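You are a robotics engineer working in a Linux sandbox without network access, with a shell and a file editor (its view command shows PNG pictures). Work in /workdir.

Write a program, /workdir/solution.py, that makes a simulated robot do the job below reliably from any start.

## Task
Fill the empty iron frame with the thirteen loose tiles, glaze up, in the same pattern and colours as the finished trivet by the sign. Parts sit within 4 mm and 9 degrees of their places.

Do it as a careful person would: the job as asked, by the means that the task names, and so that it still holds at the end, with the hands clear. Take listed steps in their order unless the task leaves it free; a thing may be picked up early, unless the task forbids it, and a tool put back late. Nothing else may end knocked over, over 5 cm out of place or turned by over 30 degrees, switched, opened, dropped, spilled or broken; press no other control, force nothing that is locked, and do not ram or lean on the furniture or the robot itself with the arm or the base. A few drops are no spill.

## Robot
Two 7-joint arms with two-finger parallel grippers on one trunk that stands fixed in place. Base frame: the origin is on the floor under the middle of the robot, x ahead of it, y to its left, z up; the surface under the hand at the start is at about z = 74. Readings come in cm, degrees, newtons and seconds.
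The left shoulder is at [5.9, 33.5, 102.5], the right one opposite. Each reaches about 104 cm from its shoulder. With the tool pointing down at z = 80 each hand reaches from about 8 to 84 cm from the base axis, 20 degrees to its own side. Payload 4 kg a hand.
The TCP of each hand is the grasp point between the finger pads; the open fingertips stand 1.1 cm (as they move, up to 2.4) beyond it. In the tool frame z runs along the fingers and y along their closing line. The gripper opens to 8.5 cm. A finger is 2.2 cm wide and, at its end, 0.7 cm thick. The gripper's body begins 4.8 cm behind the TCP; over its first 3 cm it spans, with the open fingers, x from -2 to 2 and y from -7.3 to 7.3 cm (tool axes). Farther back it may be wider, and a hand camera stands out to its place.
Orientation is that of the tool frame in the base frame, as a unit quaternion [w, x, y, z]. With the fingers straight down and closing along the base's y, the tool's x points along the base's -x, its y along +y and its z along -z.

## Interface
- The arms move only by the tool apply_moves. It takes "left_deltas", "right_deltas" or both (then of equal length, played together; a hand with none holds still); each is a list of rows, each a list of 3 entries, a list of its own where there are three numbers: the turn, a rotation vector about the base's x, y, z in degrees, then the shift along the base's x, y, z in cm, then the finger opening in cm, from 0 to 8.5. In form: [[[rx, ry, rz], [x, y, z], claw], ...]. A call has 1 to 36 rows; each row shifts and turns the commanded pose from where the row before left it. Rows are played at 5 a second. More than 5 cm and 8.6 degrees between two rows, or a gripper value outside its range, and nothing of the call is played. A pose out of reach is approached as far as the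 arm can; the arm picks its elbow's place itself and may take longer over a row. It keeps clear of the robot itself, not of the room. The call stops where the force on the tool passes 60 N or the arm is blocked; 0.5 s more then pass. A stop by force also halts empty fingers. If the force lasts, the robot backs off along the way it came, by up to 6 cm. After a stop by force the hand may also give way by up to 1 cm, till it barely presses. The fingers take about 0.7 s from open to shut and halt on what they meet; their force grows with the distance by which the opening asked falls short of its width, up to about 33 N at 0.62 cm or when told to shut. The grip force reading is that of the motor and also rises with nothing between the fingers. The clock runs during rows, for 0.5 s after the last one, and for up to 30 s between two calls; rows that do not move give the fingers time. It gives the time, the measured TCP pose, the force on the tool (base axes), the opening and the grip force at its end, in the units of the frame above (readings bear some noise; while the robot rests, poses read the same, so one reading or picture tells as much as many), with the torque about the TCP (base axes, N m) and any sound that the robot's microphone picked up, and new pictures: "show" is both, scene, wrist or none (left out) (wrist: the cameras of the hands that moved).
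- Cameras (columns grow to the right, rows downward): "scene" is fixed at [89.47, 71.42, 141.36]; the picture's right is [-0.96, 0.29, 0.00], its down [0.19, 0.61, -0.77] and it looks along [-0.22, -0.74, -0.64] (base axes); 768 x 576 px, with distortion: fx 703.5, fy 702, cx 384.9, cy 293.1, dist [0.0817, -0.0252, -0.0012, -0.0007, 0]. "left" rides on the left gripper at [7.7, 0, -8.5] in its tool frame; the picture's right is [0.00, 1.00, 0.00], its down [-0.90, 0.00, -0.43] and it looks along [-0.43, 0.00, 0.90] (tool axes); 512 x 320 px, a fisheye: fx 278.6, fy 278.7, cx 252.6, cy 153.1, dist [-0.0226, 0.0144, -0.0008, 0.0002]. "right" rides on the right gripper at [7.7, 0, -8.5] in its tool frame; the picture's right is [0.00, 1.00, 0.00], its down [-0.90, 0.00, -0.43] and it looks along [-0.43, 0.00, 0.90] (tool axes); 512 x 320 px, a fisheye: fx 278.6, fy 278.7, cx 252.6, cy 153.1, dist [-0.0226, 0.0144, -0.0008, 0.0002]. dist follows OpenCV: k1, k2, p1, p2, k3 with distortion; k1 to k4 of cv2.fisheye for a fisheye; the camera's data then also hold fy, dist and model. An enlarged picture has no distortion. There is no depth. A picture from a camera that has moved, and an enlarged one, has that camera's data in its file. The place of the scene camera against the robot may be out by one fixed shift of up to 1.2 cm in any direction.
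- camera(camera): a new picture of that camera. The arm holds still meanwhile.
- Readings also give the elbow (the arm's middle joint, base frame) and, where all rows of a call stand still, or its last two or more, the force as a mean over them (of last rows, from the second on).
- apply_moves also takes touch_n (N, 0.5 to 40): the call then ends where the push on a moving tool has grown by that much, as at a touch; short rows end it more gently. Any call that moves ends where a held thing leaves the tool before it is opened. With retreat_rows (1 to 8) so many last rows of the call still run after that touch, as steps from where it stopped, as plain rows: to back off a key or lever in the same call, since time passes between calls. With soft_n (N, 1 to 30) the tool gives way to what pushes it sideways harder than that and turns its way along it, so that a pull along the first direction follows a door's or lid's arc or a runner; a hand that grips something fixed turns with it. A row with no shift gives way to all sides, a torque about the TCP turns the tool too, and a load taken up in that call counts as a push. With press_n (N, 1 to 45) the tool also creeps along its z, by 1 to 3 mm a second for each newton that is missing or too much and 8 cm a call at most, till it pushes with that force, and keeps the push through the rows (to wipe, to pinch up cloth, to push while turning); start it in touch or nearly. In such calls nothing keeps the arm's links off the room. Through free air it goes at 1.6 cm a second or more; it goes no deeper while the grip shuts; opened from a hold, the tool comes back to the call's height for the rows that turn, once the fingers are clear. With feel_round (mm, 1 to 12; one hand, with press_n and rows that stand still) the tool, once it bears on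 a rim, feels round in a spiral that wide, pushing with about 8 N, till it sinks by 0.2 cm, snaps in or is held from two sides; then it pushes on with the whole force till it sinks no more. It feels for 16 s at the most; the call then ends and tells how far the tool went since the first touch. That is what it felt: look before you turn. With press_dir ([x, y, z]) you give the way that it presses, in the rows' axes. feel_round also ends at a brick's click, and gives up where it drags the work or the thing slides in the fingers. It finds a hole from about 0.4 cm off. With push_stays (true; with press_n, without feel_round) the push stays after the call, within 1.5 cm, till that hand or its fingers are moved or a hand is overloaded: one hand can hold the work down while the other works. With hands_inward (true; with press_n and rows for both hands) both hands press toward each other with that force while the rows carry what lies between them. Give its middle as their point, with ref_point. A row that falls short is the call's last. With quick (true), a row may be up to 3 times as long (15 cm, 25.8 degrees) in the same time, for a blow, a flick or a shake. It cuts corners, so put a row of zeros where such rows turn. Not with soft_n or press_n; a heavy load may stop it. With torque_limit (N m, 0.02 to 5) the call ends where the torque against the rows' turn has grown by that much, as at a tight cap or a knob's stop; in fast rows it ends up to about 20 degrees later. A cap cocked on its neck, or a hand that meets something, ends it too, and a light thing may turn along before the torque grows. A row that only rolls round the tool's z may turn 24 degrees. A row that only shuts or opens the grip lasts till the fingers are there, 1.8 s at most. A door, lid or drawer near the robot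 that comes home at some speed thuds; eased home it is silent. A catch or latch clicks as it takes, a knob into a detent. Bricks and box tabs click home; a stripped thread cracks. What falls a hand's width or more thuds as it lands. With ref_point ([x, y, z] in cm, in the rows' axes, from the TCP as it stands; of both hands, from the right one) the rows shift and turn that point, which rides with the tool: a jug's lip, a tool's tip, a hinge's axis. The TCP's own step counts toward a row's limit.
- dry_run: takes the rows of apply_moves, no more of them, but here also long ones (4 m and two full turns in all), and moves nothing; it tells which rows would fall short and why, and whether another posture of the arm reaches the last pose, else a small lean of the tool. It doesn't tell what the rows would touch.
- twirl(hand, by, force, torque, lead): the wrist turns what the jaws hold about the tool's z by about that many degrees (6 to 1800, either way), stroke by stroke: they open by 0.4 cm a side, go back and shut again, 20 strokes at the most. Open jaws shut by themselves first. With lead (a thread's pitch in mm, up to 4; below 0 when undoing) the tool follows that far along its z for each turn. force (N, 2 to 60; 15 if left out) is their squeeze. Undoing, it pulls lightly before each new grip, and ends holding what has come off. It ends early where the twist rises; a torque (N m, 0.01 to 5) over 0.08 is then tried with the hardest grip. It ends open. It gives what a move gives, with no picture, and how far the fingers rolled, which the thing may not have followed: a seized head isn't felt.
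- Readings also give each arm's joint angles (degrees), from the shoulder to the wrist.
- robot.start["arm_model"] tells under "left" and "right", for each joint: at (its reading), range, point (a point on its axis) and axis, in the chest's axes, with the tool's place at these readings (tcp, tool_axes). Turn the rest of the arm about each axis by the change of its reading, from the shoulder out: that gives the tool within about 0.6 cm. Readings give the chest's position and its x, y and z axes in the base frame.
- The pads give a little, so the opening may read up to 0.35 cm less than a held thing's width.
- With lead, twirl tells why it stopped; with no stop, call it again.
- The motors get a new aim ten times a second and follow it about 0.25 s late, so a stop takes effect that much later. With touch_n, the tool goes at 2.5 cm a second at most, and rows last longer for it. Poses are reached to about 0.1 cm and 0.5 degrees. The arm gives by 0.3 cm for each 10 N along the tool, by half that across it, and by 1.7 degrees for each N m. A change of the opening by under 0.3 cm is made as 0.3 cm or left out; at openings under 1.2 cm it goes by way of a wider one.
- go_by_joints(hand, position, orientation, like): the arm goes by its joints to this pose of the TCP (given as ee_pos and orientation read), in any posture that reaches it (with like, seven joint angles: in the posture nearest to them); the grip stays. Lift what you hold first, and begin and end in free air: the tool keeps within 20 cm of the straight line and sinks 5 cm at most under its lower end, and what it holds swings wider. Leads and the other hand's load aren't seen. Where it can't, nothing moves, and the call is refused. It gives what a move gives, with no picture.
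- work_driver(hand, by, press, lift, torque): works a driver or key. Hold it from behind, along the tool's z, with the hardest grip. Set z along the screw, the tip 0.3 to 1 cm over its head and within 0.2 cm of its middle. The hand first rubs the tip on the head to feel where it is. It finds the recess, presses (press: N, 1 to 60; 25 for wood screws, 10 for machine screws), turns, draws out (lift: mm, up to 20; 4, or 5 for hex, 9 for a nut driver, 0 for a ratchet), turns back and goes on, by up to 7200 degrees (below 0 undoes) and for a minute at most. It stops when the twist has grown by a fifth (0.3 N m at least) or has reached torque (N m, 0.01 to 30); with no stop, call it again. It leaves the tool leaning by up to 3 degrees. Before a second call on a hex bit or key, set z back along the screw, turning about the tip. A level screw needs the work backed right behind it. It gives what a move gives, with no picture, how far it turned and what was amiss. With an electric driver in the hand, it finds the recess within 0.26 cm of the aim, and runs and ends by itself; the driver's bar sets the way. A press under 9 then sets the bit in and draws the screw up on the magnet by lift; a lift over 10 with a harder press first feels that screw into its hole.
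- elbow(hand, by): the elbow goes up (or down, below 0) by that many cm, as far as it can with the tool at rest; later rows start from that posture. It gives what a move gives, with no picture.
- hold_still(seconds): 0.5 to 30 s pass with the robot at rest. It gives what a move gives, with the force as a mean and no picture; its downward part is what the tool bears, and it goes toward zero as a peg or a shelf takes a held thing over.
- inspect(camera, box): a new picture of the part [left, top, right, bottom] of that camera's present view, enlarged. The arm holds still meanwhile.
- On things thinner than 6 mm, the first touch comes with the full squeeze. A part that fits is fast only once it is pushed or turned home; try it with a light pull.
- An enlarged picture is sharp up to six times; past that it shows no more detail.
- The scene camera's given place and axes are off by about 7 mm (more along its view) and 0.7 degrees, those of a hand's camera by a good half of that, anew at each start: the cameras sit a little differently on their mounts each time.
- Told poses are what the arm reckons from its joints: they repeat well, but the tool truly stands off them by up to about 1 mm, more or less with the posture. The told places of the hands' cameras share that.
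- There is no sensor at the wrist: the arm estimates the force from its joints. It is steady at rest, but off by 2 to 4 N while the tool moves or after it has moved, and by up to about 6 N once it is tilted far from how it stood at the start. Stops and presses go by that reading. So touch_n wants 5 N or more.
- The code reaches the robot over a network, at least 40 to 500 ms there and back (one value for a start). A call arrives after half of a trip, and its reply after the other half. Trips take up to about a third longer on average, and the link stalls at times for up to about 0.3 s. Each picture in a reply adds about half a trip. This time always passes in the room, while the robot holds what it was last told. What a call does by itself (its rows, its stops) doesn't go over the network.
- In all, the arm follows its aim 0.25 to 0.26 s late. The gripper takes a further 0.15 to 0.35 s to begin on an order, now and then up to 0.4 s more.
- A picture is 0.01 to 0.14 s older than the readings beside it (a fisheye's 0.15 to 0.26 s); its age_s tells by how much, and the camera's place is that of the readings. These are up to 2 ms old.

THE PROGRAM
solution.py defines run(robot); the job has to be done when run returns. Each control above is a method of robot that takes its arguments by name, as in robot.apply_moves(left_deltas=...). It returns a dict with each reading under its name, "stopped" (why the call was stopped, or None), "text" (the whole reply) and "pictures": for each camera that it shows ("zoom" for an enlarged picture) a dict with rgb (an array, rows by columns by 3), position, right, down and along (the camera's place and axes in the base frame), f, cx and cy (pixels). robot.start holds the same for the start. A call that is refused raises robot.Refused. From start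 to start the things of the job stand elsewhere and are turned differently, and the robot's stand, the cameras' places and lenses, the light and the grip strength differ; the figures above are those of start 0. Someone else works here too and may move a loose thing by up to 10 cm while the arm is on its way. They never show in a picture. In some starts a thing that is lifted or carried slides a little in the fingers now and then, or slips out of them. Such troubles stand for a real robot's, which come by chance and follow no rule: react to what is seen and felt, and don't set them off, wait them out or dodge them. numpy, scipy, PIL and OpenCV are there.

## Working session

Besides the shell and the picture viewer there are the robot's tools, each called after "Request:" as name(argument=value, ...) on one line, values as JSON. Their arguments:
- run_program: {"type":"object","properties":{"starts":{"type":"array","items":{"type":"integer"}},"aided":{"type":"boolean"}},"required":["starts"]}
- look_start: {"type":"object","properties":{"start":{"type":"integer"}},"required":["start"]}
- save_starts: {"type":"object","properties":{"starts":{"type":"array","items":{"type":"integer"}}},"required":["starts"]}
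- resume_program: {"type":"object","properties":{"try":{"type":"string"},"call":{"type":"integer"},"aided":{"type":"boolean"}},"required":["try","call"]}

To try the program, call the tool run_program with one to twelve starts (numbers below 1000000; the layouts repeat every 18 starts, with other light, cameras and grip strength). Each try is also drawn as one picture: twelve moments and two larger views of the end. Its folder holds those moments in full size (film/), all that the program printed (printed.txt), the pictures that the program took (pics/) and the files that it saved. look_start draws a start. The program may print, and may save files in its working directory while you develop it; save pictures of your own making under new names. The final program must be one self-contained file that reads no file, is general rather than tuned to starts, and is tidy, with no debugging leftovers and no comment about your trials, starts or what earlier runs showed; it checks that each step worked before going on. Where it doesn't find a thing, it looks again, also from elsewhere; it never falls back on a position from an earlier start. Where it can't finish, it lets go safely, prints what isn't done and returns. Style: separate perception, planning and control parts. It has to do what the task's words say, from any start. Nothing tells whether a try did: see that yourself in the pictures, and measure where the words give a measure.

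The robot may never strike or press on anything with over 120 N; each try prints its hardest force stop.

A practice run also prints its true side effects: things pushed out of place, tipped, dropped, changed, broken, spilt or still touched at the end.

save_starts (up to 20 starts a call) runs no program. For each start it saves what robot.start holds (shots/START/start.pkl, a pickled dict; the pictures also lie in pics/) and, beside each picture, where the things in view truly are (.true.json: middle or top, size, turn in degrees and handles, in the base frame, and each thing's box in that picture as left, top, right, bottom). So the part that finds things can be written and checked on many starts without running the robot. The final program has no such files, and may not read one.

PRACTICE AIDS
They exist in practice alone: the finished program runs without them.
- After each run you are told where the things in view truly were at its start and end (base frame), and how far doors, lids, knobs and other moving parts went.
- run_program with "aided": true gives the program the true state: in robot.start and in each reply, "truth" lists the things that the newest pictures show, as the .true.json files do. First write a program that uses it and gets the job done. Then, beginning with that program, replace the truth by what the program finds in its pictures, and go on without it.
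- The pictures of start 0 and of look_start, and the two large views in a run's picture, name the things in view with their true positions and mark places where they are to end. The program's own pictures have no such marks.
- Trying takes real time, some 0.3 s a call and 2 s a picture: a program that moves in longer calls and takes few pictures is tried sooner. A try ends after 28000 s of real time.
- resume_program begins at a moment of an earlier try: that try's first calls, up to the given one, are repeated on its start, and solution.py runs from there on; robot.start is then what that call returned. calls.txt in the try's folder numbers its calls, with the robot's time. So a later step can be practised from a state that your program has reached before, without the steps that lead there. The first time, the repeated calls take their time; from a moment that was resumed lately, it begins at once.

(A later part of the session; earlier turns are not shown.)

```bash
cd /workdir && cat src/b_perception.py
```

```text
# ======================================================================================
# Perception
# ======================================================================================

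# Spread of a first guess along x, y, z (cm) and about them (degrees).
LEVEL = (1.0, 1.0, 0.3, 0.1, 0.1, 10.0)
FREE = (1.0, 1.0, 1.0, 10.0, 10.0, 10.0)
SEATED = (1.0, 1.0, 0.02, 0.1, 0.1, 10.0)
TINTS = {"blue": 0.25, "green": 0.15, "yellow": 1.1, "white": 4.5, "clay": 0.22}
GLAZES = ("blue", "green", "yellow", "white")
RESTING_HEIGHTS = TABLE + np.array([TILE_HEIGHT, MOSAIC_TOP, MOSAIC_TOP + TILE_HEIGHT])
TILTS = [turn(np.append(polar(tilt, bearing), 0.0))
         for tilt, count in ((0, 1), (20, 6), (38, 9), (58, 13)) for bearing in np.arange(count) * 360 / count]
# Stages of the search for a tile in any pose: how many poses are kept, their steps, the steps' size and the facets'.
SOLID_SEARCH = ((3000, 6, 0.8, 0.8), (600, 20, 0.5, 0.8), (100, 60, 0.25, 0.55), (12, 150, 0.08, 0.3))
SURE_SCORE = 0.68
LEVEL_TILT = 6.0


class View:
    """An enlarged picture of a hand's camera, with the camera's corrected pose."""

    def __init__(self, picture, lift, mount, opening):
        axes = np.column_stack([picture[name] for name in ("right", "down", "along")])
        self.told = raised(rigid(Rotation.from_matrix(axes).as_matrix(), picture["position"]), lift)
        self.pose = self.told @ mount
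        self.focal, self.centre = picture["f"], np.array([picture["cx"], picture["cy"]])
        self.rgb = np.asarray(picture["rgb"], np.float32)
        self.light = 255 * (self.rgb / 255) ** 2.1  # edges blur evenly to both sides on this scale
        self.opening = opening

    def project(self, points):
        local = (points - self.pose[:3, 3]) @ self.pose[:3, :3]
        return self.centre + self.focal * local[..., :2] / np.maximum(local[..., 2:], 1e-3)

    def level_plane(self, z):
        """The level plane at height z, with its origin on the camera's axis."""
        return rigid(None, self.pose[:3, 3] + self.pose[:3, 2] * (z - self.pose[2, 3]) / self.pose[2, 2])

    def settled(self, pose, z):
        """The level pose at height z that lies on the same line of sight."""
        eye = self.pose[:3, 3]
        return flat_pose(*(eye + (pose[:3, 3] - eye) * (z - eye[2]) / (pose[2, 3] - eye[2])), yaw_of(pose))

    def slant(self, plane):
        """The angle between a plane's normal and the way to the camera."""
        way = self.pose[:3, 3] - plane[:3, 3]
        return np.degrees(np.arccos(np.clip(plane[:3, 2] @ way / np.linalg.norm(way), -1.0, 1.0)))

    def pixels_per_cm(self, point):
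        return self.focal / max((point - self.pose[:3, 3]) @ self.pose[:3, 2], 1.0)

    @staticmethod
    def sample(pixels, image):
        return cv2.remap(image, pixels.astype(np.float32), None, cv2.INTER_LINEAR, borderMode=cv2.BORDER_REPLICATE)

    def sees(self, points):
        """Which points lie in the picture and are not behind the hand."""
        pixels = self.project(points)
        inside = np.all((pixels > 3) & (pixels < np.array(self.rgb.shape[1::-1]) - 4), axis=1)
        to_tool = CAMERA_IN_TOOL @ np.linalg.inv(self.told)
        eye = transform(to_tool, self.pose[:3, 3])
        rays = transform(to_tool, points) - eye + 1e-9
        cuts = (hand_boxes(self.opening)[None] - eye) / rays[:, None, None]
        enter, leave = cuts.min(axis=2).max(axis=2), cuts.max(axis=2).min(axis=2)
        return inside & ~((enter < leave) & (enter > 0) & (enter < 1)).any(axis=1)

    def colours_at(self, points):
        """The picture's colours at those points that it shows."""
        pixels = self.project(points)[self.sees(points)]
        return self.sample(pixels[None], self.rgb)[0] if len(pixels) else np.zeros((0, 3), np.float32)

    def face_on(self, plane, half, step):
        """A plane, `half` steps to each side of its origin, as a picture with columns along its x and rows along its y."""
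        columns, rows = np.meshgrid(*[step * np.arange(-half, half + 1)] * 2)
        points = transform(plane, np.dstack([columns, rows, np.zeros(rows.shape)]))
        shrink = step * self.pixels_per_cm(plane[:3, 3])
        return self.sample(self.project(points), cv2.GaussianBlur(self.rgb, (0, 0), max(0.4 * shrink, 0.3)))


@dataclass
class Fit:
    """A shape laid over a picture: the share of its outline that is `seen`, the share of that which lies on edges,
    and the same weighted by their strength."""
    shape: Shape
    pose: np.ndarray
    seen: float = 0.0
    support: float = 0.0
    strength: float = 0.0


def edge_strength(slopes, profiles):
    return slopes / (slopes + 0.054 * (maximum_filter1d(profiles.mean(axis=2), 13, axis=1) + 10))


def glaze_response(profiles, window, steps_per_cm, bands):
    """How much each step of outward profiles looks like the rim of a glaze: plain inside, its side `bands` wide."""
    edges = edge_strength(np.linalg.norm(gaussian_filter1d(profiles, 1.4, axis=1, order=1), axis=2), profiles)
    inner = int(max(0.15 * steps_per_cm, 4))
    second = np.array([np.interp(window + band, np.arange(len(row)), row) for band, row in zip(bands, edges)])
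    clutter = maximum_filter1d(edges, inner, axis=1)[:, window - 7 - inner // 2]
    return (edges[:, window] + second - clutter) / 2


def rim_response(profiles, window, steps_per_cm):
    """The same for the frame's outer edge: sharper than a shadow, and with no other edge a rim's width farther out."""
    fine, coarse = (gaussian_filter1d(profiles.mean(axis=2), width, axis=1, order=1) for width in (1.4, 0.15 * steps_per_cm))
    edges = edge_strength(2.5 * np.maximum(fine - np.maximum(coarse, 0), 0), profiles)
    beyond = maximum_filter1d(edges, int(0.25 * steps_per_cm) + 1, axis=1)[:, window + int(RIM_WIDTH * steps_per_cm)]
    return edges[:, window] * (1 - beyond)


def edge_offsets(view, shape, pose, reach):
    """For each mark on the outline: its point, outward normal, the best edge along it, and that edge's strength."""
    upper, lower = transform(pose, shape.upper_marks), transform(pose, shape.lower_marks)
    half_runs = shape.mark_directions @ pose[:3, :3].T * shape.mark_lengths[:, None] / 2
    runs = (view.project(upper + half_runs) - view.project(upper - half_runs)) / 2
    normals = runs[:, ::-1] * [-1, 1] / np.maximum(np.linalg.norm(runs, axis=1), 1e-6)[:, None]
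    bands = 2 * ((view.project(lower) - view.project(upper)) * normals).sum(axis=1).clip(0.0, 60.0)
    points = np.where(bands[:, None] > 0, lower, upper) if shape is FRAME else upper

    steps_per_cm = 2 * view.pixels_per_cm(pose[:3, 3])
    span = int(max(reach * steps_per_cm, 3))
    lead = span + int(0.7 * steps_per_cm + bands.max()) + 16
    steps = np.arange(-lead, lead + 1) / 2
    pixels = (view.project(points)[:, None, None] + steps[None, None, :, None] * normals[:, None, None]
              + np.linspace(-1, 1, 7)[None, :, None, None] * runs[:, None, None])
    profiles = view.sample(pixels.reshape(-1, len(steps), 2), view.light).reshape(len(points), 7, -1, 3).mean(axis=1)
    window = np.arange(lead - span, lead + span + 1)
    response = (rim_response(profiles, window, steps_per_cm) if shape is FRAME
                else glaze_response(profiles, window, steps_per_cm, bands))
    response = response - 0.03 * np.linspace(-1, 1, len(window)) ** 2
    best = response[:, 1:-1].argmax(axis=1) + 1
    before, peak, after = (response[np.arange(len(best)), best + k] for k in (-1, 0, 1))
    fraction = ((after - before) / (2 * np.maximum(2 * peak - before - after, 1e-6))).clip(-1, 1)
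    is_peak = (peak >= before) & (peak >= after)
    return points, normals, steps[window[best]] + fraction / 2, np.where(is_peak, peak, 0.0)


def behind_mosaic(view, frame, points):
    """Which points of a frame's outline its tiles may hide."""
    rays = view.pose[:3, 3] - points
    crossings = points + rays * (TABLE + MOSAIC_TOP - points[:, 2:]) / rays[:, 2:]
    return np.abs(transform(np.linalg.inv(frame), crossings)[:, :2]).max(axis=1) < PATTERN_HALF + 0.1


def fit_outline(view, shape, guess, spread, reach=0.3):
    """Move a shape from a guess, at most about `reach` away, until its outline lies on the picture's edges."""
    pose, prior = guess.copy(), np.diag(1 / np.array(spread) ** 2)
    for width in (reach, 0.6 * reach, 0.3 * reach, 0.06, 0.04):
        points, normals, offsets, strengths = edge_offsets(view, shape, pose, width)
        visible = view.sees(points) & ~(behind_mosaic(view, pose, points) if shape is FRAME else np.False_)
        usable = visible & (strengths > 0.12)
        scale = view.pixels_per_cm(pose[:3, 3])
        moves = [np.eye(3)[k] for k in range(3)] + [np.cross(np.radians(np.eye(3)[k]), points - pose[:3, 3])
                                                    for k in range(3)]
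        jacobian = np.column_stack([((view.project(points + 0.01 * move) - view.project(points)) * normals).sum(axis=1)
                                    for move in moves]) / 0.01
        drift = np.concatenate([pose[:3, 3] - guess[:3, 3], turn_vector(pose[:3, :3] @ guess[:3, :3].T)])
        step, tolerance = np.zeros(6), max(0.02 * scale, 0.8)
        for cutoff in np.geomspace(max(width * scale, tolerance), tolerance, 6):
            weights = usable / (1 + ((offsets - jacobian @ step) / cutoff) ** 2) ** 2 / tolerance ** 2
            step = np.linalg.solve((jacobian.T * weights) @ jacobian + prior,
                                   (jacobian.T * weights) @ offsets - prior @ drift)
        pose = rigid(turn(step[3:]) @ pose[:3, :3], pose[:3, 3] + step[:3])
    on_edge = usable & (np.abs(offsets - jacobian @ step) < 1.5 * tolerance)
    count = max(visible.sum(), 1)
    return Fit(shape, pose, visible.mean(), on_edge.sum() / count, strengths[on_edge].sum() / count)


def tint(rgb, colour):
    """How much each pixel looks like a colour, on a scale that doesn't depend on the exposure."""
    red, green, blue = np.moveaxis(np.log(np.asarray(rgb, np.float32) + 12), -1, 0)
    if colour == "blue":
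        return blue - np.maximum(red, green)
    if colour == "green":
        return green - np.maximum(red, blue)
    if colour == "yellow":
        return np.minimum(red, green) - blue
    if colour == "white":
        return np.minimum(red, np.minimum(green, blue))
    if colour == "clay":
        return red - green
    return -0.25 * np.maximum(red, np.maximum(green, blue))


def match_outline(view, shape, colour, plane, radius, step):
    """Scores and poses in a plane, up to `radius` from its origin, where the shape encloses that colour; best first."""
    margin, count = int(shape.radius / step) + 2, 2 * int(radius / step) + 1
    image = cv2.GaussianBlur(tint(view.face_on(plane, count // 2 + margin, step), colour), (0, 0), 0.7)
    slopes = np.array([cv2.Sobel(image, -1, 1, 0), cv2.Sobel(image, -1, 0, 1)]) / 8
    slopes /= np.sqrt((slopes ** 2).sum(axis=0) + 0.06 ** 2)
    best, best_yaw = np.full((count, count), -1.0, np.float32), np.zeros((count, count))
    for yaw in np.linspace(0, shape.period, int(np.radians(shape.period) * shape.radius / step / 1.3), endpoint=False):
        rotation = turn([0, 0, yaw])[:2, :2]
        cells = np.rint(shape.upper_marks[:, :2] @ rotation.T / step).astype(int) + margin
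        inward = (-shape.mark_normals[:, :2] @ rotation.T / len(cells)).astype(np.float32)
        score = np.zeros((count, count), np.float32)
        for (column, row), (along_x, along_y) in zip(cells, inward):
            part = slopes[:, row:row + count, column:column + count]
            score += along_x * part[0] + along_y * part[1]
        better = score > best
        best[better], best_yaw[better] = score[better], yaw
    rows, columns = np.nonzero((best == maximum_filter(best, int(2.0 / step) | 1)) & (best > 0.25))
    return [(score, plane @ flat_pose(step * (column - count // 2), step * (row - count // 2), 0, best_yaw[row, column]))
            for score, row, column in sorted(zip(best[rows, columns], rows, columns), reverse=True)]


def face_colours(view, shape, pose):
    return view.colours_at(transform(pose, shape.face))


def side_colours(view, shape, pose):
    """The picture's colours on those sides of a tile that point both up and toward the camera."""
    points = transform(pose, at_height(shape.lower_marks[:, :2], -TILE_HEIGHT / 2))
    normals = shape.mark_normals @ pose[:3, :3].T
    rays = view.pose[:3, 3] - points
    facing = (normals * rays).sum(axis=1) > 0.3 * np.linalg.norm(rays, axis=1)
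    return view.colours_at(points[facing & (normals[:, 2] > 0.25)])


def shows(rgb, colour):
    """Which pixels show a colour. Yellow also has the tint of clay, and both are as bright as white."""
    others = {"clay": ["yellow"], "white": ["clay"]}.get(colour, [])
    return np.all([tint(rgb, colour) > TINTS[colour]] + [tint(rgb, other) <= TINTS[other] for other in others], axis=0)


def share(pixels, colour):
    return float(np.mean(shows(pixels, colour))) if len(pixels) else 0.0


def may_show(view, tile, pose):
    """Whether a pose's face has the tile's colour, or glare, and its raised sides are of clay.
    In the shade, white shows only as a lack of colour."""
    face, sides = face_colours(view, tile.shape, pose), side_colours(view, tile.shape, pose)
    if len(sides) > 3 and share(sides, "clay") < 0.5:
        return False
    if tile.colour == "white":
        return sum(share(face, colour) for colour in TINTS if colour != "white") < 0.4
    return share(face, tile.colour) + share(face, "white") > 0.6


def solve_mount(views, poses, z):
    """From several views of one tile at height z: the camera's offset from its told place, and the worst misfit."""
    in_camera = [np.linalg.inv(view.pose) @ pose for view, pose in zip(views, poses)]

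    def errors(values):
        mount, tile = rigid(turn(values[3:6]), values[:3]), flat_pose(*values[6:8], z, values[8])
        parts = [values[:6] / 0.4]
        for view, seen in zip(views, in_camera):
            camera = view.told @ mount
            pose = camera @ seen
            parts.append((pose[:3, 3] - tile[:3, 3]) @ camera[:3, :3] / [0.02, 0.02, 0.06])
            parts.append(turn_vector(pose[:3, :3] @ tile[:3, :3].T) / [0.6, 0.6, 0.15])
        return np.concatenate(parts)

    result = least_squares(errors, [0.0] * 6 + [*poses[0][:2, 3], yaw_of(poses[0])], loss="soft_l1")
    return rigid(turn(result.x[3:6]), result.x[:3]), float(np.abs(result.fun[6:]).max())


@dataclass(eq=False)
class Tile:
    shape: Shape
    colour: str
    pose: np.ndarray
    score: float = 1.0

    def __str__(self):
        return f"{self.colour} {self.shape.name}"

    def lies_as(self, other, distance=0.9):
        """Whether another sighting shows the same tile, level, in about the same place."""
        return (self.colour == other.colour and np.linalg.norm(self.pose[:3, 3] - other.pose[:3, 3]) < distance
                and abs(wrap(yaw_of(self.pose) - yaw_of(other.pose), self.shape.period)) < 12.0
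                and tilt_of(other.pose) < LEVEL_TILT)


@dataclass(eq=False)
class Slot:
    """The place of one tile in the frame. Slots are filled in the order of their `rank`."""
    shape: Shape
    colour: str
    place: np.ndarray
    rank: int
    filled: bool = False

    def takes(self, tile):
        return self.shape is tile.shape and self.colour == tile.colour

    def misfit(self, frame, pose):
        """How far a pose is from this slot: sideways, in turn, in height and in tilt."""
        goal = frame @ self.place
        return np.abs([apart(pose, goal), wrap(yaw_of(pose) - yaw_of(goal), self.shape.period),
                       pose[2, 3] - goal[2, 3], tilt_of(pose)])

    def holds(self, frame, pose):
        return bool(np.all(self.misfit(frame, pose) < [0.32, 7.0, 0.25, 4.5]))


@dataclass
class Scene:
    """What is known of the table: the frame to fill, the finished trivet and the tiles not yet in place."""
    frame: np.ndarray = None
    trivet: np.ndarray = None
    slots: list = field(default_factory=list)
    loose: list = field(default_factory=list)

    def open_slots(self):
        return [slot for slot in self.slots if not slot.filled]

    def is_astray(self, tile):
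        """Whether a loose tile lies otherwise than flat on the table."""
        return (tilt_of(tile.pose) > LEVEL_TILT or tile.pose[2, 3] > TABLE + TILE_HEIGHT + 0.7
                or within_frame(self.frame, tile.pose, 1.0))

    def unseen(self):
        """The kinds of tile that have more open slots than known loose tiles."""
        lack = collections.Counter((slot.shape, slot.colour) for slot in self.open_slots())
        return list(lack - collections.Counter((tile.shape, tile.colour) for tile in self.loose))

    def known_poses(self, colour):
        """Where the tiles of a colour are known to lie, loose or in the frame."""
        return ([tile.pose for tile in self.loose if tile.colour == colour]
                + [self.frame @ slot.place for slot in self.slots if slot.filled and slot.colour == colour])


def sight_tiles(view, plane, radius, step):
    """What may be tiles near a plane. Those with a sure score lie about in it, and in full view."""
    tiles = [Tile(shape, colour, pose, score) for shape, colour in TILE_KINDS
             for score, pose in match_outline(view, shape, colour, plane, radius, step)
             if score > 0.35 and view.sees(transform(pose, shape.upper_marks)).mean() > 0.9]
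    return [tile for tile in tiles if tile.score > SURE_SCORE
            or share(face_colours(view, tile.shape, tile.pose), tile.colour) > 0.5]


def sight_clay(view):
    """Patches nearly under the camera, as (area, place), that show more bare clay than a level tile's sides can."""
    plane, step = rigid(None, (*view.pose[:2, 3], TABLE + MOSAIC_TOP)), 0.1
    half = int(0.7 * (view.pose[2, 3] - plane[2, 3]) / step)
    image = cv2.GaussianBlur(view.face_on(plane, half, step), (0, 0), 1.0)
    mask = (tint(image, "clay") > TINTS["clay"]) & (tint(image, "yellow") < 0.7) & (image[..., 0] > 0.6 * np.median(image))
    mask = cv2.morphologyEx(mask.astype(np.uint8), cv2.MORPH_OPEN, cv2.getStructuringElement(cv2.MORPH_ELLIPSE, (11, 11)))
    _, _, stats, middles = cv2.connectedComponentsWithStats(mask)
    patches = [(area * step ** 2, shifted(plane, [*step * (middle - half), 0.0]))
               for area, middle in zip(stats[1:, cv2.CC_STAT_AREA], middles[1:]) if np.linalg.norm(middle - half) < half]
    return [(area, place) for area, place in patches if view.sees(place[None, :3, 3])[0]]


def distinct(tiles):
    """One sighting of each tile; earlier ones in the list win."""
    kept = []
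    for tile in tiles:
        if not any(other.colour == tile.colour and apart(other.pose, tile.pose) < 2.0 for other in kept):
            kept.append(tile)
    return kept


def fit_tile(view, tile, radius, others=()):
    """The best fit of a tile, tilted in any way, near where it is thought to be and not on one of the `others`."""
    def is_new(pose):
        return all(apart(pose, other) > 1.0 for other in others)

    def best_of(guesses):
        fits = [fit_outline(view, tile.shape, guess, FREE) for guess in guesses]
        fits = [fit for fit in fits if fit.seen > 0.3 and is_new(fit.pose) and may_show(view, tile, fit.pose)]
        fits = [fit for fit in fits if view.slant(fit.pose) < 68.0]
        return max(fits, key=lambda fit: fit.support, default=Fit(tile.shape, tile.pose))

    def best_matches(planes, colour, step, count):
        hits = [hit for plane in planes for hit in match_outline(view, tile.shape, colour, plane, radius, step)]
        return [pose for _, pose in sorted(hits, key=lambda hit: -hit[0]) if is_new(pose)][:count]

    best = best_of([tile.pose] + [pose for colour in sorted({tile.colour, "white"})  # glare can whiten any glaze
                                  for pose in best_matches([tile.pose], colour, 0.1, 1)])
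    if best.support < 0.85:
        planes = [rigid(tilt, view.settled(tile.pose, tile.pose[2, 3] + rise)[:3, 3])
                  for tilt in TILTS for rise in (-1.1, 0.0, 1.1)]
        planes = [plane for plane in planes if view.slant(plane) < 62.0]
        return max(best, best_of([best.pose] + best_matches(planes, tile.colour, 0.15, 8)), key=lambda fit: fit.support)
    return best


def level_if_likely(view, free, guess, heights=RESTING_HEIGHTS):
    """The pose of a free fit, made level, and set at one of `heights`, unless the picture says otherwise."""
    level = max((fit_outline(view, free.shape, pose, LEVEL) for pose in (levelled(free.pose, free.pose[2, 3]), guess)
                 if tilt_of(pose) < 2.0), key=lambda fit: fit.support)
    if level.support < free.support - 0.1 / free.seen ** 2 or apart(level.pose, free.pose) > 1.0 or tilt_of(free.pose) > 30:
        return free.pose
    doubt = 0.017 * np.linalg.norm(level.pose[:3, 3] - view.pose[:3, 3])
    return view.settled(level.pose, next((z for z in heights if abs(z - level.pose[2, 3]) < doubt), level.pose[2, 3]))


def locate_tile(view, tile, radius=1.0, heights=RESTING_HEIGHTS, others=(), support=0.75):
    """The exact pose of a tile whose glaze shows, or None."""
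    free = fit_tile(view, tile, radius, others)
    if free.support < support:
        return None
    pose = alike(tile.shape, level_if_likely(view, free, tile.pose, heights), tile.pose)
    return pose if tile.shape.bottom(pose) > TABLE - 0.7 else None


def evidence(view, colour, blur):
    """Two pictures that tell how well each pixel would suit a tile's clay and its glaze, from -1 to 1.
    Only clay counts in a pose's favour, as other tiles show much glaze; deep shade doesn't count at all."""
    rgb = cv2.GaussianBlur(view.rgb, (0, 0), 1.0)
    lit, clay = rgb.max(axis=2) > 0.4 * np.median(rgb), shows(rgb, "clay")
    foreign = np.any([shows(rgb, other) for other in TINTS if other not in (colour, "white")], axis=0)
    dull = lit & ~shows(rgb, colour) & (colour != "white")
    pictures = np.dstack([lit * np.where(clay, 1.0, -1.0), -np.maximum(foreign, 0.5 * dull)])
    return cv2.GaussianBlur(pictures.astype(np.float32), (0, 0), blur)


def match_solid(views, tile):
    """Search all ways in which a tile may lie near a place for the one that best explains the clay in several views.
    Gives the tile, scored by the share of its clay that shows, and the area of that clay."""
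    shape, place, random = tile.shape, tile.pose[:3, 3], np.random.default_rng(0)
    rotations = Rotation.random(SOLID_SEARCH[0][0], random).as_matrix()
    middles = place + random.uniform(-1.0, 1.0, (len(rotations), 3)) * [1.5, 1.5, 2.0]
    scores = np.zeros(len(rotations))
    for count, steps, size, spacing in SOLID_SEARCH:
        points, normals, glazed = shape.facets(spacing)
        pictures = [evidence(view, tile.colour, (size / 2 + 0.03) * view.pixels_per_cm(place)) for view in views]
        best = np.argsort(-scores)[:count]
        rotations, middles, scores, totals = rotations[best], middles[best], np.full(count, -np.inf), np.zeros(count)
        for step in range(steps):
            tried_rotations = turn(random.normal(size=(count, 3)) * 14 * size * (step > 0)) @ rotations
            tried_middles = middles + random.normal(size=(count, 3)) * size / 2 * (step > 0)
            placed = (points - shape.middle) @ tried_rotations.transpose(0, 2, 1) + tried_middles[:, None]
            score = -20.0 * (np.maximum(TABLE - placed[..., 2].min(axis=1), 0.0)
                             + np.maximum(np.linalg.norm((tried_middles - place)[:, :2], axis=1) - 3.0, 0.0))
            total = np.zeros(count)
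            for view, picture in zip(views, pictures):
                way = (view.pose[:3, 3] - place) / np.linalg.norm(view.pose[:3, 3] - place)
                areas = np.maximum(way @ tried_rotations @ normals.T, 0.0) / len(views)
                values = view.sample(view.project(placed), picture)
                score += (areas * np.where(glazed, values[..., 1], values[..., 0])).sum(axis=1)
                total += areas[:, ~glazed].sum(axis=1)
            better = score > scores
            for kept, tried in ((rotations, tried_rotations), (middles, tried_middles), (scores, score), (totals, total)):
                kept[better] = tried[better]
    best = scores.argmax()
    pose = rigid(rotations[best], middles[best] - rotations[best] @ shape.middle)
    return replace(tile, pose=pose, score=scores[best] / totals[best]), scores[best]


def glance_at_slot(view, frame, slot):
    """Whether a slot, seen from high above, is "bare", holds its tile ("seated"), or is "unclear"."""
    pixels = face_colours(view, slot.shape, frame @ slot.place)
    if sum(share(pixels, colour) for colour in GLAZES) < 0.1 and len(pixels):
        return "bare"
    fit = fit_outline(view, slot.shape, frame @ slot.place, SEATED)
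    seated = share(pixels, slot.colour) > 0.95 and fit.support > 0.6 and slot.holds(frame, fit.pose)
    return "seated" if seated else "unclear"


def locate_frame(view, guess, radius):
    """The exact pose of the frame, if it lies within `radius` of a guess; else None."""
    guesses = [pose for _, pose in match_outline(view, FRAME, "iron", guess, radius, 0.2)[:1]] + [guess]
    fits = [fit_outline(view, FRAME, pose, LEVEL, reach) for pose in guesses for reach in (0.3, 0.9)]
    best = max(fits, key=lambda fit: fit.strength * fit.seen)
    if best.support < 0.7 or best.seen < 0.2 or abs(best.pose[2, 3] - TABLE - FRAME_RIM) > 0.5:
        return None
    return view.settled(alike(FRAME, best.pose, guess), TABLE + FRAME_RIM)


def frame_stands_at(view, frame):
    """Whether the frame's sides, in both directions, show about where they should."""
    points, _, _, strengths = edge_offsets(view, FRAME, frame, 0.5)
    visible = view.sees(points) & ~behind_mosaic(view, frame, points)
    along_x = np.abs(FRAME.mark_directions[:, 0]) > 0.5
    return all(np.mean(strengths[marks] > 0.2) > 0.3 for marks in (visible & along_x, visible & ~along_x)
               if marks.sum() > 6)


def read_trivets(view, stars):
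    """For each star with a whole rosette round it: the pose of that trivet's frame and its petals' colours."""
    for star in stars:
        middle = raised(view.settled(star, TABLE + MOSAIC_TOP), FRAME_RIM - MOSAIC_TOP)
        choices = [middle, middle @ flat_pose(0, 0, 0, 45)]
        petals = [face_colours(view, PETAL, middle @ place_in_frame(PETAL_ORIGIN, 45 * k)) for k in range(8)]
        corners = [np.concatenate([face_colours(view, CORNER, frame @ place_in_frame(CORNER_ORIGIN, 90 * k))
                                   for k in range(4)]) for frame in choices]
        if min(map(len, petals)) < 20 or min(map(len, corners)) < 100:
            continue
        shades = np.array([[np.percentile(tint(petal, colour), 25) for colour in ("blue", "green")] for petal in petals])
        if shades.max(axis=1).min() > 0.15:
            turned = int(np.argmax([np.mean(tint(corner, "white")) for corner in corners]))
            yield choices[turned], [("blue", "green")[k] for k in np.roll(shades.argmax(axis=1), -turned)]


def make_slots(petal_colours):
    """Corners and star go in while there is room to set them down; the petals are then guided by them."""
    return ([Slot(CORNER, "white", place_in_frame(CORNER_ORIGIN, 90 * k), 0) for k in range(4)]
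            + [Slot(STAR, "yellow", place_in_frame((0.0, 0.0), 0), 1)]
            + [Slot(PETAL, colour, place_in_frame(PETAL_ORIGIN, 45 * k), 3 - k % 2)
               for k, colour in enumerate(petal_colours)])
```

```bash
cd /workdir && cat src/c_planning.py src/d_control.py
```

```text
# ======================================================================================
# Planning
# ======================================================================================

UPPER_ARM, FOREARM, WRIST_BEHIND_TOOL = 42.1, 31.4, 30.95
LEAST_REACH, SURE_REACH, FULL_REACH = 26.5, 71.5, 72.8
WRIST_BEND = 108.0
FINGER_ROOM = 0.7
CLEARANCE = 0.1
DEEP_GRIP = 1.4
DETOUR_COST = 5.0
PLACING_LEANS, FETCHING_LEANS, SLANTED_LEANS = range(0, 21, 4), range(0, 51, 5), range(-50, 61, 10)
PICKING_ROLL, LAYING_ROLL = 48.0, 42.0
FALLS_FLAT, STANDS_ON_EDGE = 52.0, 82.0
APPROACH = 2.3


class Setback(Exception):
    """A step did not work; the job goes on from a fresh look at the table."""


@dataclass(frozen=True)
class Pinch:
    """Where the pads meet a tile, in its frame: the point between them, their closing line and their distance."""
    centre: tuple
    line: tuple
    width: float
    cost: float

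    def level_grip(self, lean, depth):
        """The tool in the frame of a level tile, with the fingers' lowest edge `depth` under its top."""
        heading = bearing_of(self.line) + 90
        rotation = tool_rotation(heading, lean)
        low_edge = np.append(self.centre[:2] - polar(PAD_HALF - lean / 50, heading), -depth)
        return rigid(rotation, low_edge - rotation @ [-PAD_HALF, 0.0, fingertip_depth(self.width)])

    def slanted_grips(self, pose):
        """The tools, in its frame, that come from above to a tile in any pose and can lay it down; each with a cost."""
        line = pose[:3, :3] @ self.line
        roll = -np.degrees(np.arcsin(np.clip(line[2], -1.0, 1.0)))
        steepest = STANDS_ON_EDGE if tilt_of(pose) > 120 else FALLS_FLAT
        for lean in SLANTED_LEANS if abs(roll) <= PICKING_ROLL else ():
            rotation = pose[:3, :3].T @ tool_rotation(bearing_of(line) + 90, lean, roll)
            fall = tilt_of(flattest(rotation))
            for bite, slide in itertools.product((1.0, 0.65, 0.35), (0.0, -0.6, 0.6)) if fall < steepest else ():
                on_pad = [slide, 0.0, fingertip_depth(self.width) - bite]
                cost = (lean / 30) ** 2 + (abs(roll) + fall) / 25 + 1 / bite + abs(slide)
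                yield rigid(rotation, self.centre - rotation @ on_pad), cost


def flattest(grip):
    """The most level way in which a hand at heading 0 holds a tile in this grip; it leans far only where it must."""
    up = grip[2, :3]
    lean = np.degrees(np.arctan2(up[0], 1e-6 - up[2]))
    roll = np.clip(-np.degrees(np.arcsin(np.clip(up[1], -1.0, 1.0))), -LAYING_ROLL, LAYING_ROLL)
    easy, far = (rigid(tool_rotation(0, np.clip(lean, *limits), roll) @ grip[:3, :3].T)
                 for limits in ((-20, 50), (SLANTED_LEANS[0], SLANTED_LEANS[-1])))
    return easy if tilt_of(easy) < FALLS_FLAT else far


def pinches(pairs):
    """Both ways of putting the pads on each (point, opposite point, cost)."""
    return [Pinch(tuple((one + other) / 2), tuple(sign * (other - one) / width), width, cost)
            for one, other, cost in pairs for width in [np.linalg.norm(other - one)] for sign in (1, -1)]


def side_pinches(*pairs):
    return pinches((np.append(one, -0.25), np.append(other, -0.25), cost) for one, other, cost in pairs)


def face_pinches(shape):
    return pinches((point, point - [0, 0, TILE_HEIGHT], 1.0) for point in at_height(shape.grid(0.6, 0.6), 0.0))


def facing(shape, vertex, side):
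    """A vertex of a shape, and the point opposite it on a side."""
    point, start, end = (shape.outline[k % len(shape.outline)] for k in (vertex, side, side + 1))
    return point, start + (end - start) * ((point - start) @ (end - start)) / ((end - start) @ (end - start))


ARM_OUTER, ARM_INNER = CORNER.outline[0, 0], CORNER.outline[3, 0]
PINCHES = {
    PETAL: side_pinches((*facing(PETAL, 4, 1), 0.0), (*facing(PETAL, 2, 4), 0.0), (*facing(PETAL, 1, 3), 1.0),
                        (*facing(PETAL, 5, 2), 1.0), (*PETAL.outline[[0, 3]], DETOUR_COST),
                        (*PETAL.outline[[2, 4]], DETOUR_COST)),
    STAR: side_pinches(*[(*STAR.outline[[k, k + 8]], 0.0) for k in range(1, 8, 2)]),
    CORNER: side_pinches(((-1.5, ARM_INNER), (-1.5, ARM_OUTER), 0.0), ((ARM_INNER, -1.5), (ARM_OUTER, -1.5), 0.0),
                         (np.full(2, ARM_INNER - PAD_HALF / np.sqrt(2)), np.full(2, ARM_OUTER), DETOUR_COST)),
}


def shallow_grip(shape, lean):
    """The least depth that holds a tile well; the fingers must end above its neighbours."""
    return 1.1 if shape is STAR else 0.6 + (PAD_HALF - lean / 50) * np.sin(np.radians(lean))


@dataclass
class Move:
    """Take a tile with one hand, `grip` being the tool in the tile's frame, to a slot or to a spot on the table."""
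    tile: Tile
    side: str
    pinch: Pinch
    grip: np.ndarray
    cost: float
    slot: Slot = None
    spot: np.ndarray = None


@dataclass
class Reach:
    """Where one arm can put its tool."""
    side: str
    shoulder: np.ndarray

    def outward(self, point):
        return bearing_of(point[:2] - self.shoulder[:2])

    def covers(self, point):
        """Whether a point of the table is one at which this arm might work."""
        return point[0] > 38 and np.linalg.norm(point[:2] - self.shoulder[:2]) < 95 and abs(point[1]) < 55

    def to_wrist(self, tool):
        return tool[:3, 3] - WRIST_BEHIND_TOOL * tool[:3, 2] - self.shoulder

    def takes(self, tool, reach=SURE_REACH):
        """Whether a pose is within the range of the elbow, and of the wrist even with the elbow swung halfway aside."""
        way = self.to_wrist(tool)
        stretch = np.linalg.norm(way)
        if not LEAST_REACH < stretch < reach:
            return False
        ahead = tool[:3, 2] @ way / stretch
        up = (tool[2, 2] * stretch - ahead * way[2]) / np.hypot(*way[:2])
        aside = np.sqrt(max(1 - ahead ** 2 - up ** 2, 0.0))
        dip = np.arccos((FOREARM ** 2 + stretch ** 2 - UPPER_ARM ** 2) / (2 * FOREARM * stretch))
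        return np.cos(dip) * ahead - np.sin(dip) * (up + aside) / np.sqrt(2) > np.cos(np.radians(WRIST_BEND))

    def strain(self, tool, reach=SURE_REACH):
        """How awkward a pose is; infinite where the arm can't take it, or can't rise from it."""
        twist = abs(wrap(heading_of(tool) - self.outward(tool[:3, 3])))
        higher, across = raised(tool, 3.0), -tool[1, 3] * np.sign(self.shoulder[1])
        if twist > 120 or across > 16 or not (self.takes(tool, reach) and self.takes(higher, reach)):
            return np.inf
        return (twist / 120) ** 2 + max(np.linalg.norm(self.to_wrist(higher)) - 68, 0.0) / 5


@functools.lru_cache(maxsize=None)
def hand_points(narrowest, widest):
    """Points on the side of the hand that faces the work, while it closes between two openings."""
    points = []
    for opening in np.linspace(narrowest, widest, 3):
        for low, high in hand_boxes(opening):
            spacing = 0.25 if high[2] > -1.0 else 1.0
            xs, ys, zs = (np.linspace(a, b, int((b - a) / spacing) + 2) for a, b in zip(low, high))
            points += itertools.product(xs, ys, zs[-1:])
            points += itertools.product(xs[[0, -1]], ys[[0, -1]], zs)
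    return np.array(points)


def hand_bottom(tool, opening):
    """The height of the hand's lowest point."""
    return transform(tool, hand_points(round(opening, 1), round(opening, 1)))[:, 2].min()


def hand_meets(tool, opening, points):
    local, boxes = transform(np.linalg.inv(tool), points)[:, None], hand_boxes(opening)
    return bool(np.all((local > boxes[:, 0]) & (local < boxes[:, 1]), axis=2).any())


class Relief:
    """The height of what stands on the table, but for one tile."""
    ORIGIN, STEP, SIZE = np.array([15.0, -65.0]), 0.1, (1300, 1050)

    def __init__(self, scene, without=None):
        self.heights = np.full(self.SIZE, TABLE, np.float32)
        self.add(transform(scene.frame, at_height(square(FRAME_HALF + 0.15), 0.0)), TABLE + FRAME_RIM)
        self.add(transform(scene.frame, at_height(square(FRAME_HALF - RIM_WIDTH - 0.15), 0.0)), TABLE + FRAME_FLOOR)
        self.add(transform(scene.trivet, at_height(square(FRAME_HALF + 0.5), 0.0)), TABLE + MOSAIC_TOP)
        tiles = [(slot.shape, scene.frame @ slot.place, 0.2) for slot in scene.slots if slot.filled]
        tiles += [(tile.shape, tile.pose, 0.3) for tile in scene.loose if tile is not without]
        for shape, pose, margin in tiles:
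            below = self.heights.copy()
            for depth in np.linspace(0.0, TILE_HEIGHT, 1 if tilt_of(pose) < LEVEL_TILT else 17):
                self.add(transform(pose, at_height(inset(shape.outline, -margin), -depth)), shape.top(pose))
            np.maximum(self.heights, below, out=self.heights)

    def add(self, outline, height):
        cv2.fillPoly(self.heights, [np.rint((outline[:, :2] - self.ORIGIN) / self.STEP).astype(np.int32)], float(height))

    def under(self, points):
        cells = np.clip(np.rint((points[:, :2] - self.ORIGIN) / self.STEP).astype(int), 0, np.array(self.SIZE[::-1]) - 1)
        return self.heights[cells[:, 1], cells[:, 0]]

    def headroom(self, tool, width):
        """How far the hand can sink from a pose, round a thing of that width, before it meets something."""
        points = transform(tool, hand_points(round(width, 1), round(width + 2 * FINGER_ROOM, 1)))
        return (points[:, 2] - self.under(points)).min()

    def free_spots(self, radius):
        """Points of the table near the robot with nothing within `radius`."""
        room = cv2.distanceTransform((self.heights <= TABLE).astype(np.uint8), cv2.DIST_L2, 3) * self.STEP
        return [np.array([x, y], float) for x in range(46, 79, 2) for y in range(-30, 39, 2)
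                if room[int((y - self.ORIGIN[1]) / self.STEP), int((x - self.ORIGIN[0]) / self.STEP)] > radius]


class Planner:
    """Chooses which tile goes where next, with which hand and grip."""

    def __init__(self, scene, reaches):
        self.scene, self.reaches = scene, reaches
        self.failures = collections.Counter()

    def blame(self, move):
        """From now on, prefer other grips to that of a move that went wrong."""
        self.failures[move.side, move.pinch] += 0.7

    def ways_to_take(self, tile, leans, deep=False):
        """Moves without a goal yet: every grip on a level tile that an arm can reach with room for the hand."""
        relief, ways = Relief(self.scene, tile), []
        for reach, pinch, lean in itertools.product(self.reaches.values(), PINCHES[tile.shape], leans):
            depth = DEEP_GRIP if deep else shallow_grip(tile.shape, lean)
            tool = tile.pose @ pinch.level_grip(lean, depth)
            strain = reach.strain(tool, FULL_REACH if deep else SURE_REACH)
            if np.isfinite(strain):
                room = min(relief.headroom(tool, pinch.width) - CLEARANCE, 0.0)
                if depth + room >= shallow_grip(PETAL, lean) - 0.15:
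                    cost = strain + lean / 12 + pinch.cost - 2 * room + self.failures[reach.side, pinch]
                    ways.append(Move(tile, reach.side, pinch, pinch.level_grip(lean, depth + room), cost))
        return sorted(ways, key=lambda way: way.cost)

    def ways_to_rescue(self, tile):
        """The same, best first, for a tile that may lie in any way."""
        relief, skin = Relief(self.scene, tile), transform(tile.pose, tile.shape.skin)
        ways = [Move(tile, reach.side, pinch, grip,
                     cost + pinch.cost / 3 + reach.strain(tile.pose @ grip) + 3 * self.failures[reach.side, pinch])
                for pinch in PINCHES[tile.shape] + face_pinches(tile.shape)
                for grip, cost in pinch.slanted_grips(tile.pose) for reach in self.reaches.values()]
        for way in sorted((way for way in ways if np.isfinite(way.cost)), key=lambda way: way.cost):
            tool, width = tile.pose @ way.grip, way.pinch.width
            path = [backed_off(tool, distance) for distance in np.linspace(0, APPROACH, 4)]
            if not hand_meets(tool, width + 0.1, skin) and all(
                    relief.headroom(pose, width) > CLEARANCE and not hand_meets(pose, width + FINGER_ROOM, skin)
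                    for pose in path + [raised(path[-1], 1.5), raised(path[-1], 3.0)]):
                yield way

    def into_slot(self, ways, slot):
        """The best of these ways that also lets the arm set the tile into a slot, or None."""
        moves = []
        for way, turned in itertools.product(ways, np.arange(0, 360, slot.shape.period)):
            goal = self.scene.frame @ slot.place @ flat_pose(0, 0, 0, turned)
            cost = way.cost + self.reaches[way.side].strain(goal @ way.grip)
            if cost < DETOUR_COST:
                moves.append(replace(way, cost=cost, slot=slot, spot=goal))
        return min(moves, key=lambda move: move.cost, default=None)

    def onto_table(self, way, onward=True):
        """A move that lays a tile, as level as the grip allows, on a free spot of the table; or None.
        With `onward`, it is a spot from which the tile can go to its slot."""
        tile, reach, relief = way.tile, self.reaches[way.side], Relief(self.scene, way.tile)
        lying = flattest(way.grip)
        bottom = tile.shape.bottom(lying)
        drop = max(0.0, bottom + CLEARANCE - hand_bottom(lying @ way.grip, way.pinch.width + FINGER_ROOM))
        if drop > 1.0:
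            return None
        slots = [slot for slot in self.scene.open_slots() if slot.takes(tile) and onward]
        spots = [spot for spot in relief.free_spots(tile.shape.radius + 2.5) if np.linalg.norm(spot - reach.shoulder[:2]) < 66]
        spots.sort(key=lambda spot: np.linalg.norm(spot - tile.pose[:2, 3]))
        for spot, twist in itertools.product(spots, (0, -30, 30, -70, 70, -105, 105)):
            pose = flat_pose(*spot, TABLE + drop - bottom, reach.outward(spot) + twist) @ lying
            if np.isfinite(reach.strain(pose @ way.grip)) and relief.headroom(pose @ way.grip, way.pinch.width) > -0.2:
                ways = self.ways_to_take(replace(tile, pose=levelled(pose, TABLE + TILE_HEIGHT)), PLACING_LEANS)
                if not slots or any(self.into_slot(ways, slot) for slot in slots):
                    return replace(way, slot=None, spot=pose)
        return None

    def set_aside(self, tile):
        level_ways = self.ways_to_take(tile, FETCHING_LEANS, deep=True)[:3] if tilt_of(tile.pose) < LEVEL_TILT else []
        moves = (self.onto_table(way) for way in itertools.chain(level_ways, self.ways_to_rescue(tile)))
        return next(filter(None, moves), None)

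    def next_move(self, side):
        """Tiles that lie astray go first; then the open slots of the lowest rank. `side` is the hand at work."""
        scene = self.scene
        strays = [tile for tile in scene.loose if scene.is_astray(tile)]
        for tile in sorted(strays, key=lambda tile: -tile.shape.top(tile.pose)):
            move = self.set_aside(tile)
            if move:
                return move
        for rank in sorted({slot.rank for slot in scene.open_slots()}):
            slots = [slot for slot in scene.open_slots() if slot.rank == rank
                     and all(apart(tile.pose, scene.frame @ slot.place) > 7.0 for tile in strays)]
            tiles = [tile for tile in scene.loose if tile not in strays and any(slot.takes(tile) for slot in slots)]
            if not tiles:
                continue
            ways = [self.ways_to_take(tile, PLACING_LEANS) for tile in tiles]
            moves = [[self.into_slot(options, slot) if slot.takes(tile) else None for slot in slots]
                     for tile, options in zip(tiles, ways)]
            pairs = list(zip(*linear_sum_assignment([[move.cost if move else 2 * DETOUR_COST for move in row] for row in moves])))
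            direct = [moves[row][column] for row, column in pairs if moves[row][column]]
            if direct:
                return min(direct, key=lambda move: (move.side != side, move.cost))
            for tile in tiles:
                move = self.set_aside(tile)
                if move:
                    return move
        return None


# ======================================================================================
# Control
# ======================================================================================

MAX_ROWS = 36
ROW_TURN = 8.0
SQUEEZE = 0.7
EASY_POSTURE = [0.0, 20.0, 0.0, 100.0, 0.0, 60.0, 0.0]


class Arm:
    """One arm with its gripper and camera."""

    def __init__(self, robot, side):
        self.robot, self.side = robot, side
        self.sign = 1.0 if side == "left" else -1.0
        self.lens = robot.start["pictures"][side]
        self.reach = Reach(side, np.add(robot.start["chest position"], robot.start["arm_model"][side]["point"][1]))
        self.lift, self.mount, self.calibrated = 0.0, np.eye(4), False
        self.read(robot.start)
        self.claw = min(self.opening, 8.5)

    def read(self, reply):
        w, x, y, z = reply[f"{self.side}_orientation"]
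        self.tool = raised(rigid(Rotation.from_quat([x, y, z, w]).as_matrix(), reply[f"{self.side}_ee_pos"]), self.lift)
        self.opening, self.joints = reply[f"{self.side}_width"], reply[f"{self.side}_joint angles"]

    def correct(self, lift, mount):
        """From now on, reckon with the readings' error in height and the camera's offset on its mount."""
        self.tool, self.lift, self.mount, self.calibrated = raised(self.tool, lift), lift, mount, True

    def call(self, control, **arguments):
        try:
            return getattr(self.robot, control)(**arguments)
        except self.robot.Refused as refusal:
            raise Setback(f"the robot refused {control}: {refusal}") from refusal

    def fingertip_height(self, tool=None):
        """The height of the hand's lowest point."""
        return hand_bottom(self.tool if tool is None else tool, self.opening)

    def with_fingertips_at(self, tool, z):
        return raised(tool, z - self.fingertip_height(tool))

    def holds(self):
        return self.opening > self.claw + 0.3

    def contorted(self):
        """Whether the wrist has folded over or the elbow has swung far aside."""
        return self.joints[5] < 5 or abs(self.joints[2]) > 65 or abs(self.joints[4]) > 80

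    def unwound_heading(self, tool):
        """The heading, counted so that the wrist never turns through its stop."""
        return wrap(heading_of(tool) + 25 * self.sign) - 25 * self.sign

    def poses_between(self, start, goal, stride):
        first, last = self.unwound_heading(start), self.unwound_heading(goal)
        bearing = turn([0, 0, -first]) @ start[:3, :3]
        swing = turn_vector(turn([0, 0, -last]) @ goal[:3, :3] @ bearing.T)
        shift = goal[:3, 3] - start[:3, 3]
        count = int(max(1, np.ceil(np.linalg.norm(shift) / stride),
                        np.ceil(np.linalg.norm(np.abs(swing) + [0, 0, abs(last - first)]) / ROW_TURN)))
        return [rigid(turn([0, 0, first + part * (last - first)]) @ turn(part * swing) @ bearing, start[:3, 3] + part * shift)
                for part in np.arange(1, count + 1) / count]

    def course(self, goal, stride):
        """The poses, one for each row, on the straight way to a goal. The heading turns far only with an eased wrist."""
        stops = [self.tool, goal]
        if abs(self.unwound_heading(goal) - self.unwound_heading(self.tool)) > 20.0:
            stops[1:1] = [eased(stop) for stop in stops if tilt_of(np.linalg.inv(stop) @ eased(stop)) > 12.0]
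        return [pose for start, end in zip(stops, stops[1:]) for pose in self.poses_between(start, end, stride)]

    def rows_to(self, goal, stride):
        poses = [self.tool] + self.course(goal, stride)
        return [[turn_vector(after[:3, :3] @ before[:3, :3].T).tolist(), (after - before)[:3, 3].tolist(), self.claw]
                for before, after in zip(poses, poses[1:])]

    def still_rows(self, count):
        return [[[0.0, 0.0, 0.0], [0.0, 0.0, 0.0], self.claw]] * count

    def play(self, rows, **options):
        """Play rows; tells why the robot stopped, or None."""
        for first in range(0, len(rows), MAX_ROWS):
            reply = self.call("apply_moves", **{f"{self.side}_deltas": rows[first:first + MAX_ROWS]}, **options)
            self.read(reply)
            if reply["stopped"]:
                return reply["stopped"]
        return None

    def travel(self, goal, stride=4.0, claw=None):
        """Go through free air, and come to rest."""
        self.claw = self.claw if claw is None else float(np.clip(claw, 0.0, 8.5))
        stopped = self.play(self.rows_to(goal, stride) + self.still_rows(2))
        if stopped:
            raise Setback(f"the {self.side} arm was stopped: {stopped}")
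        if np.linalg.norm(self.tool[:3, 3] - goal[:3, 3]) > 1.5:
            raise Setback(f"the {self.side} arm fell short of its goal")

    def unfold_to(self, goal):
        """Go to a pose by the joints, into an easy posture."""
        x, y, z, w = Rotation.from_matrix(goal[:3, :3]).as_quat().tolist()
        self.read(self.call("go_by_joints", hand=self.side, position=raised(goal, -self.lift)[:3, 3].tolist(),
                            orientation=[w, x, y, z], like=EASY_POSTURE))

    def feel_to(self, goal, stride=0.4, force=7.0):
        """Go slowly to a pose; tells whether it got there without being stopped."""
        return self.play(self.rows_to(goal, stride) + self.still_rows(1), touch_n=force) is None

    def set_claw(self, opening):
        self.claw = float(np.clip(opening, 0.0, 8.5))
        self.play(self.still_rows(2))

    def look(self, point, radius):
        """An enlarged picture of what lies within `radius` of a point."""
        local = transform(np.linalg.inv(self.tool @ CAMERA_IN_TOOL @ self.mount), point)
        ends = (local[:2] + radius * np.array([[-1, 0], [1, 0], [0, -1], [0, 1]])) / max(local[2], 3.0)
        lengths = np.maximum(np.linalg.norm(ends, axis=1, keepdims=True), 1e-6)
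        pixels = self.lens["f"] * ends * np.arctan(lengths) / lengths + [self.lens["cx"], self.lens["cy"]]
        size = np.array(self.lens["rgb"].shape[1::-1])
        low = np.clip(pixels.min(axis=0), 0, size - 16)
        high = np.clip(pixels.max(axis=0), low + 16, size)
        reply = self.call("inspect", camera=self.side, box=[int(edge) for edge in (*low, *high)])
        return View(reply["pictures"]["zoom"], self.lift, self.mount, self.opening)
```

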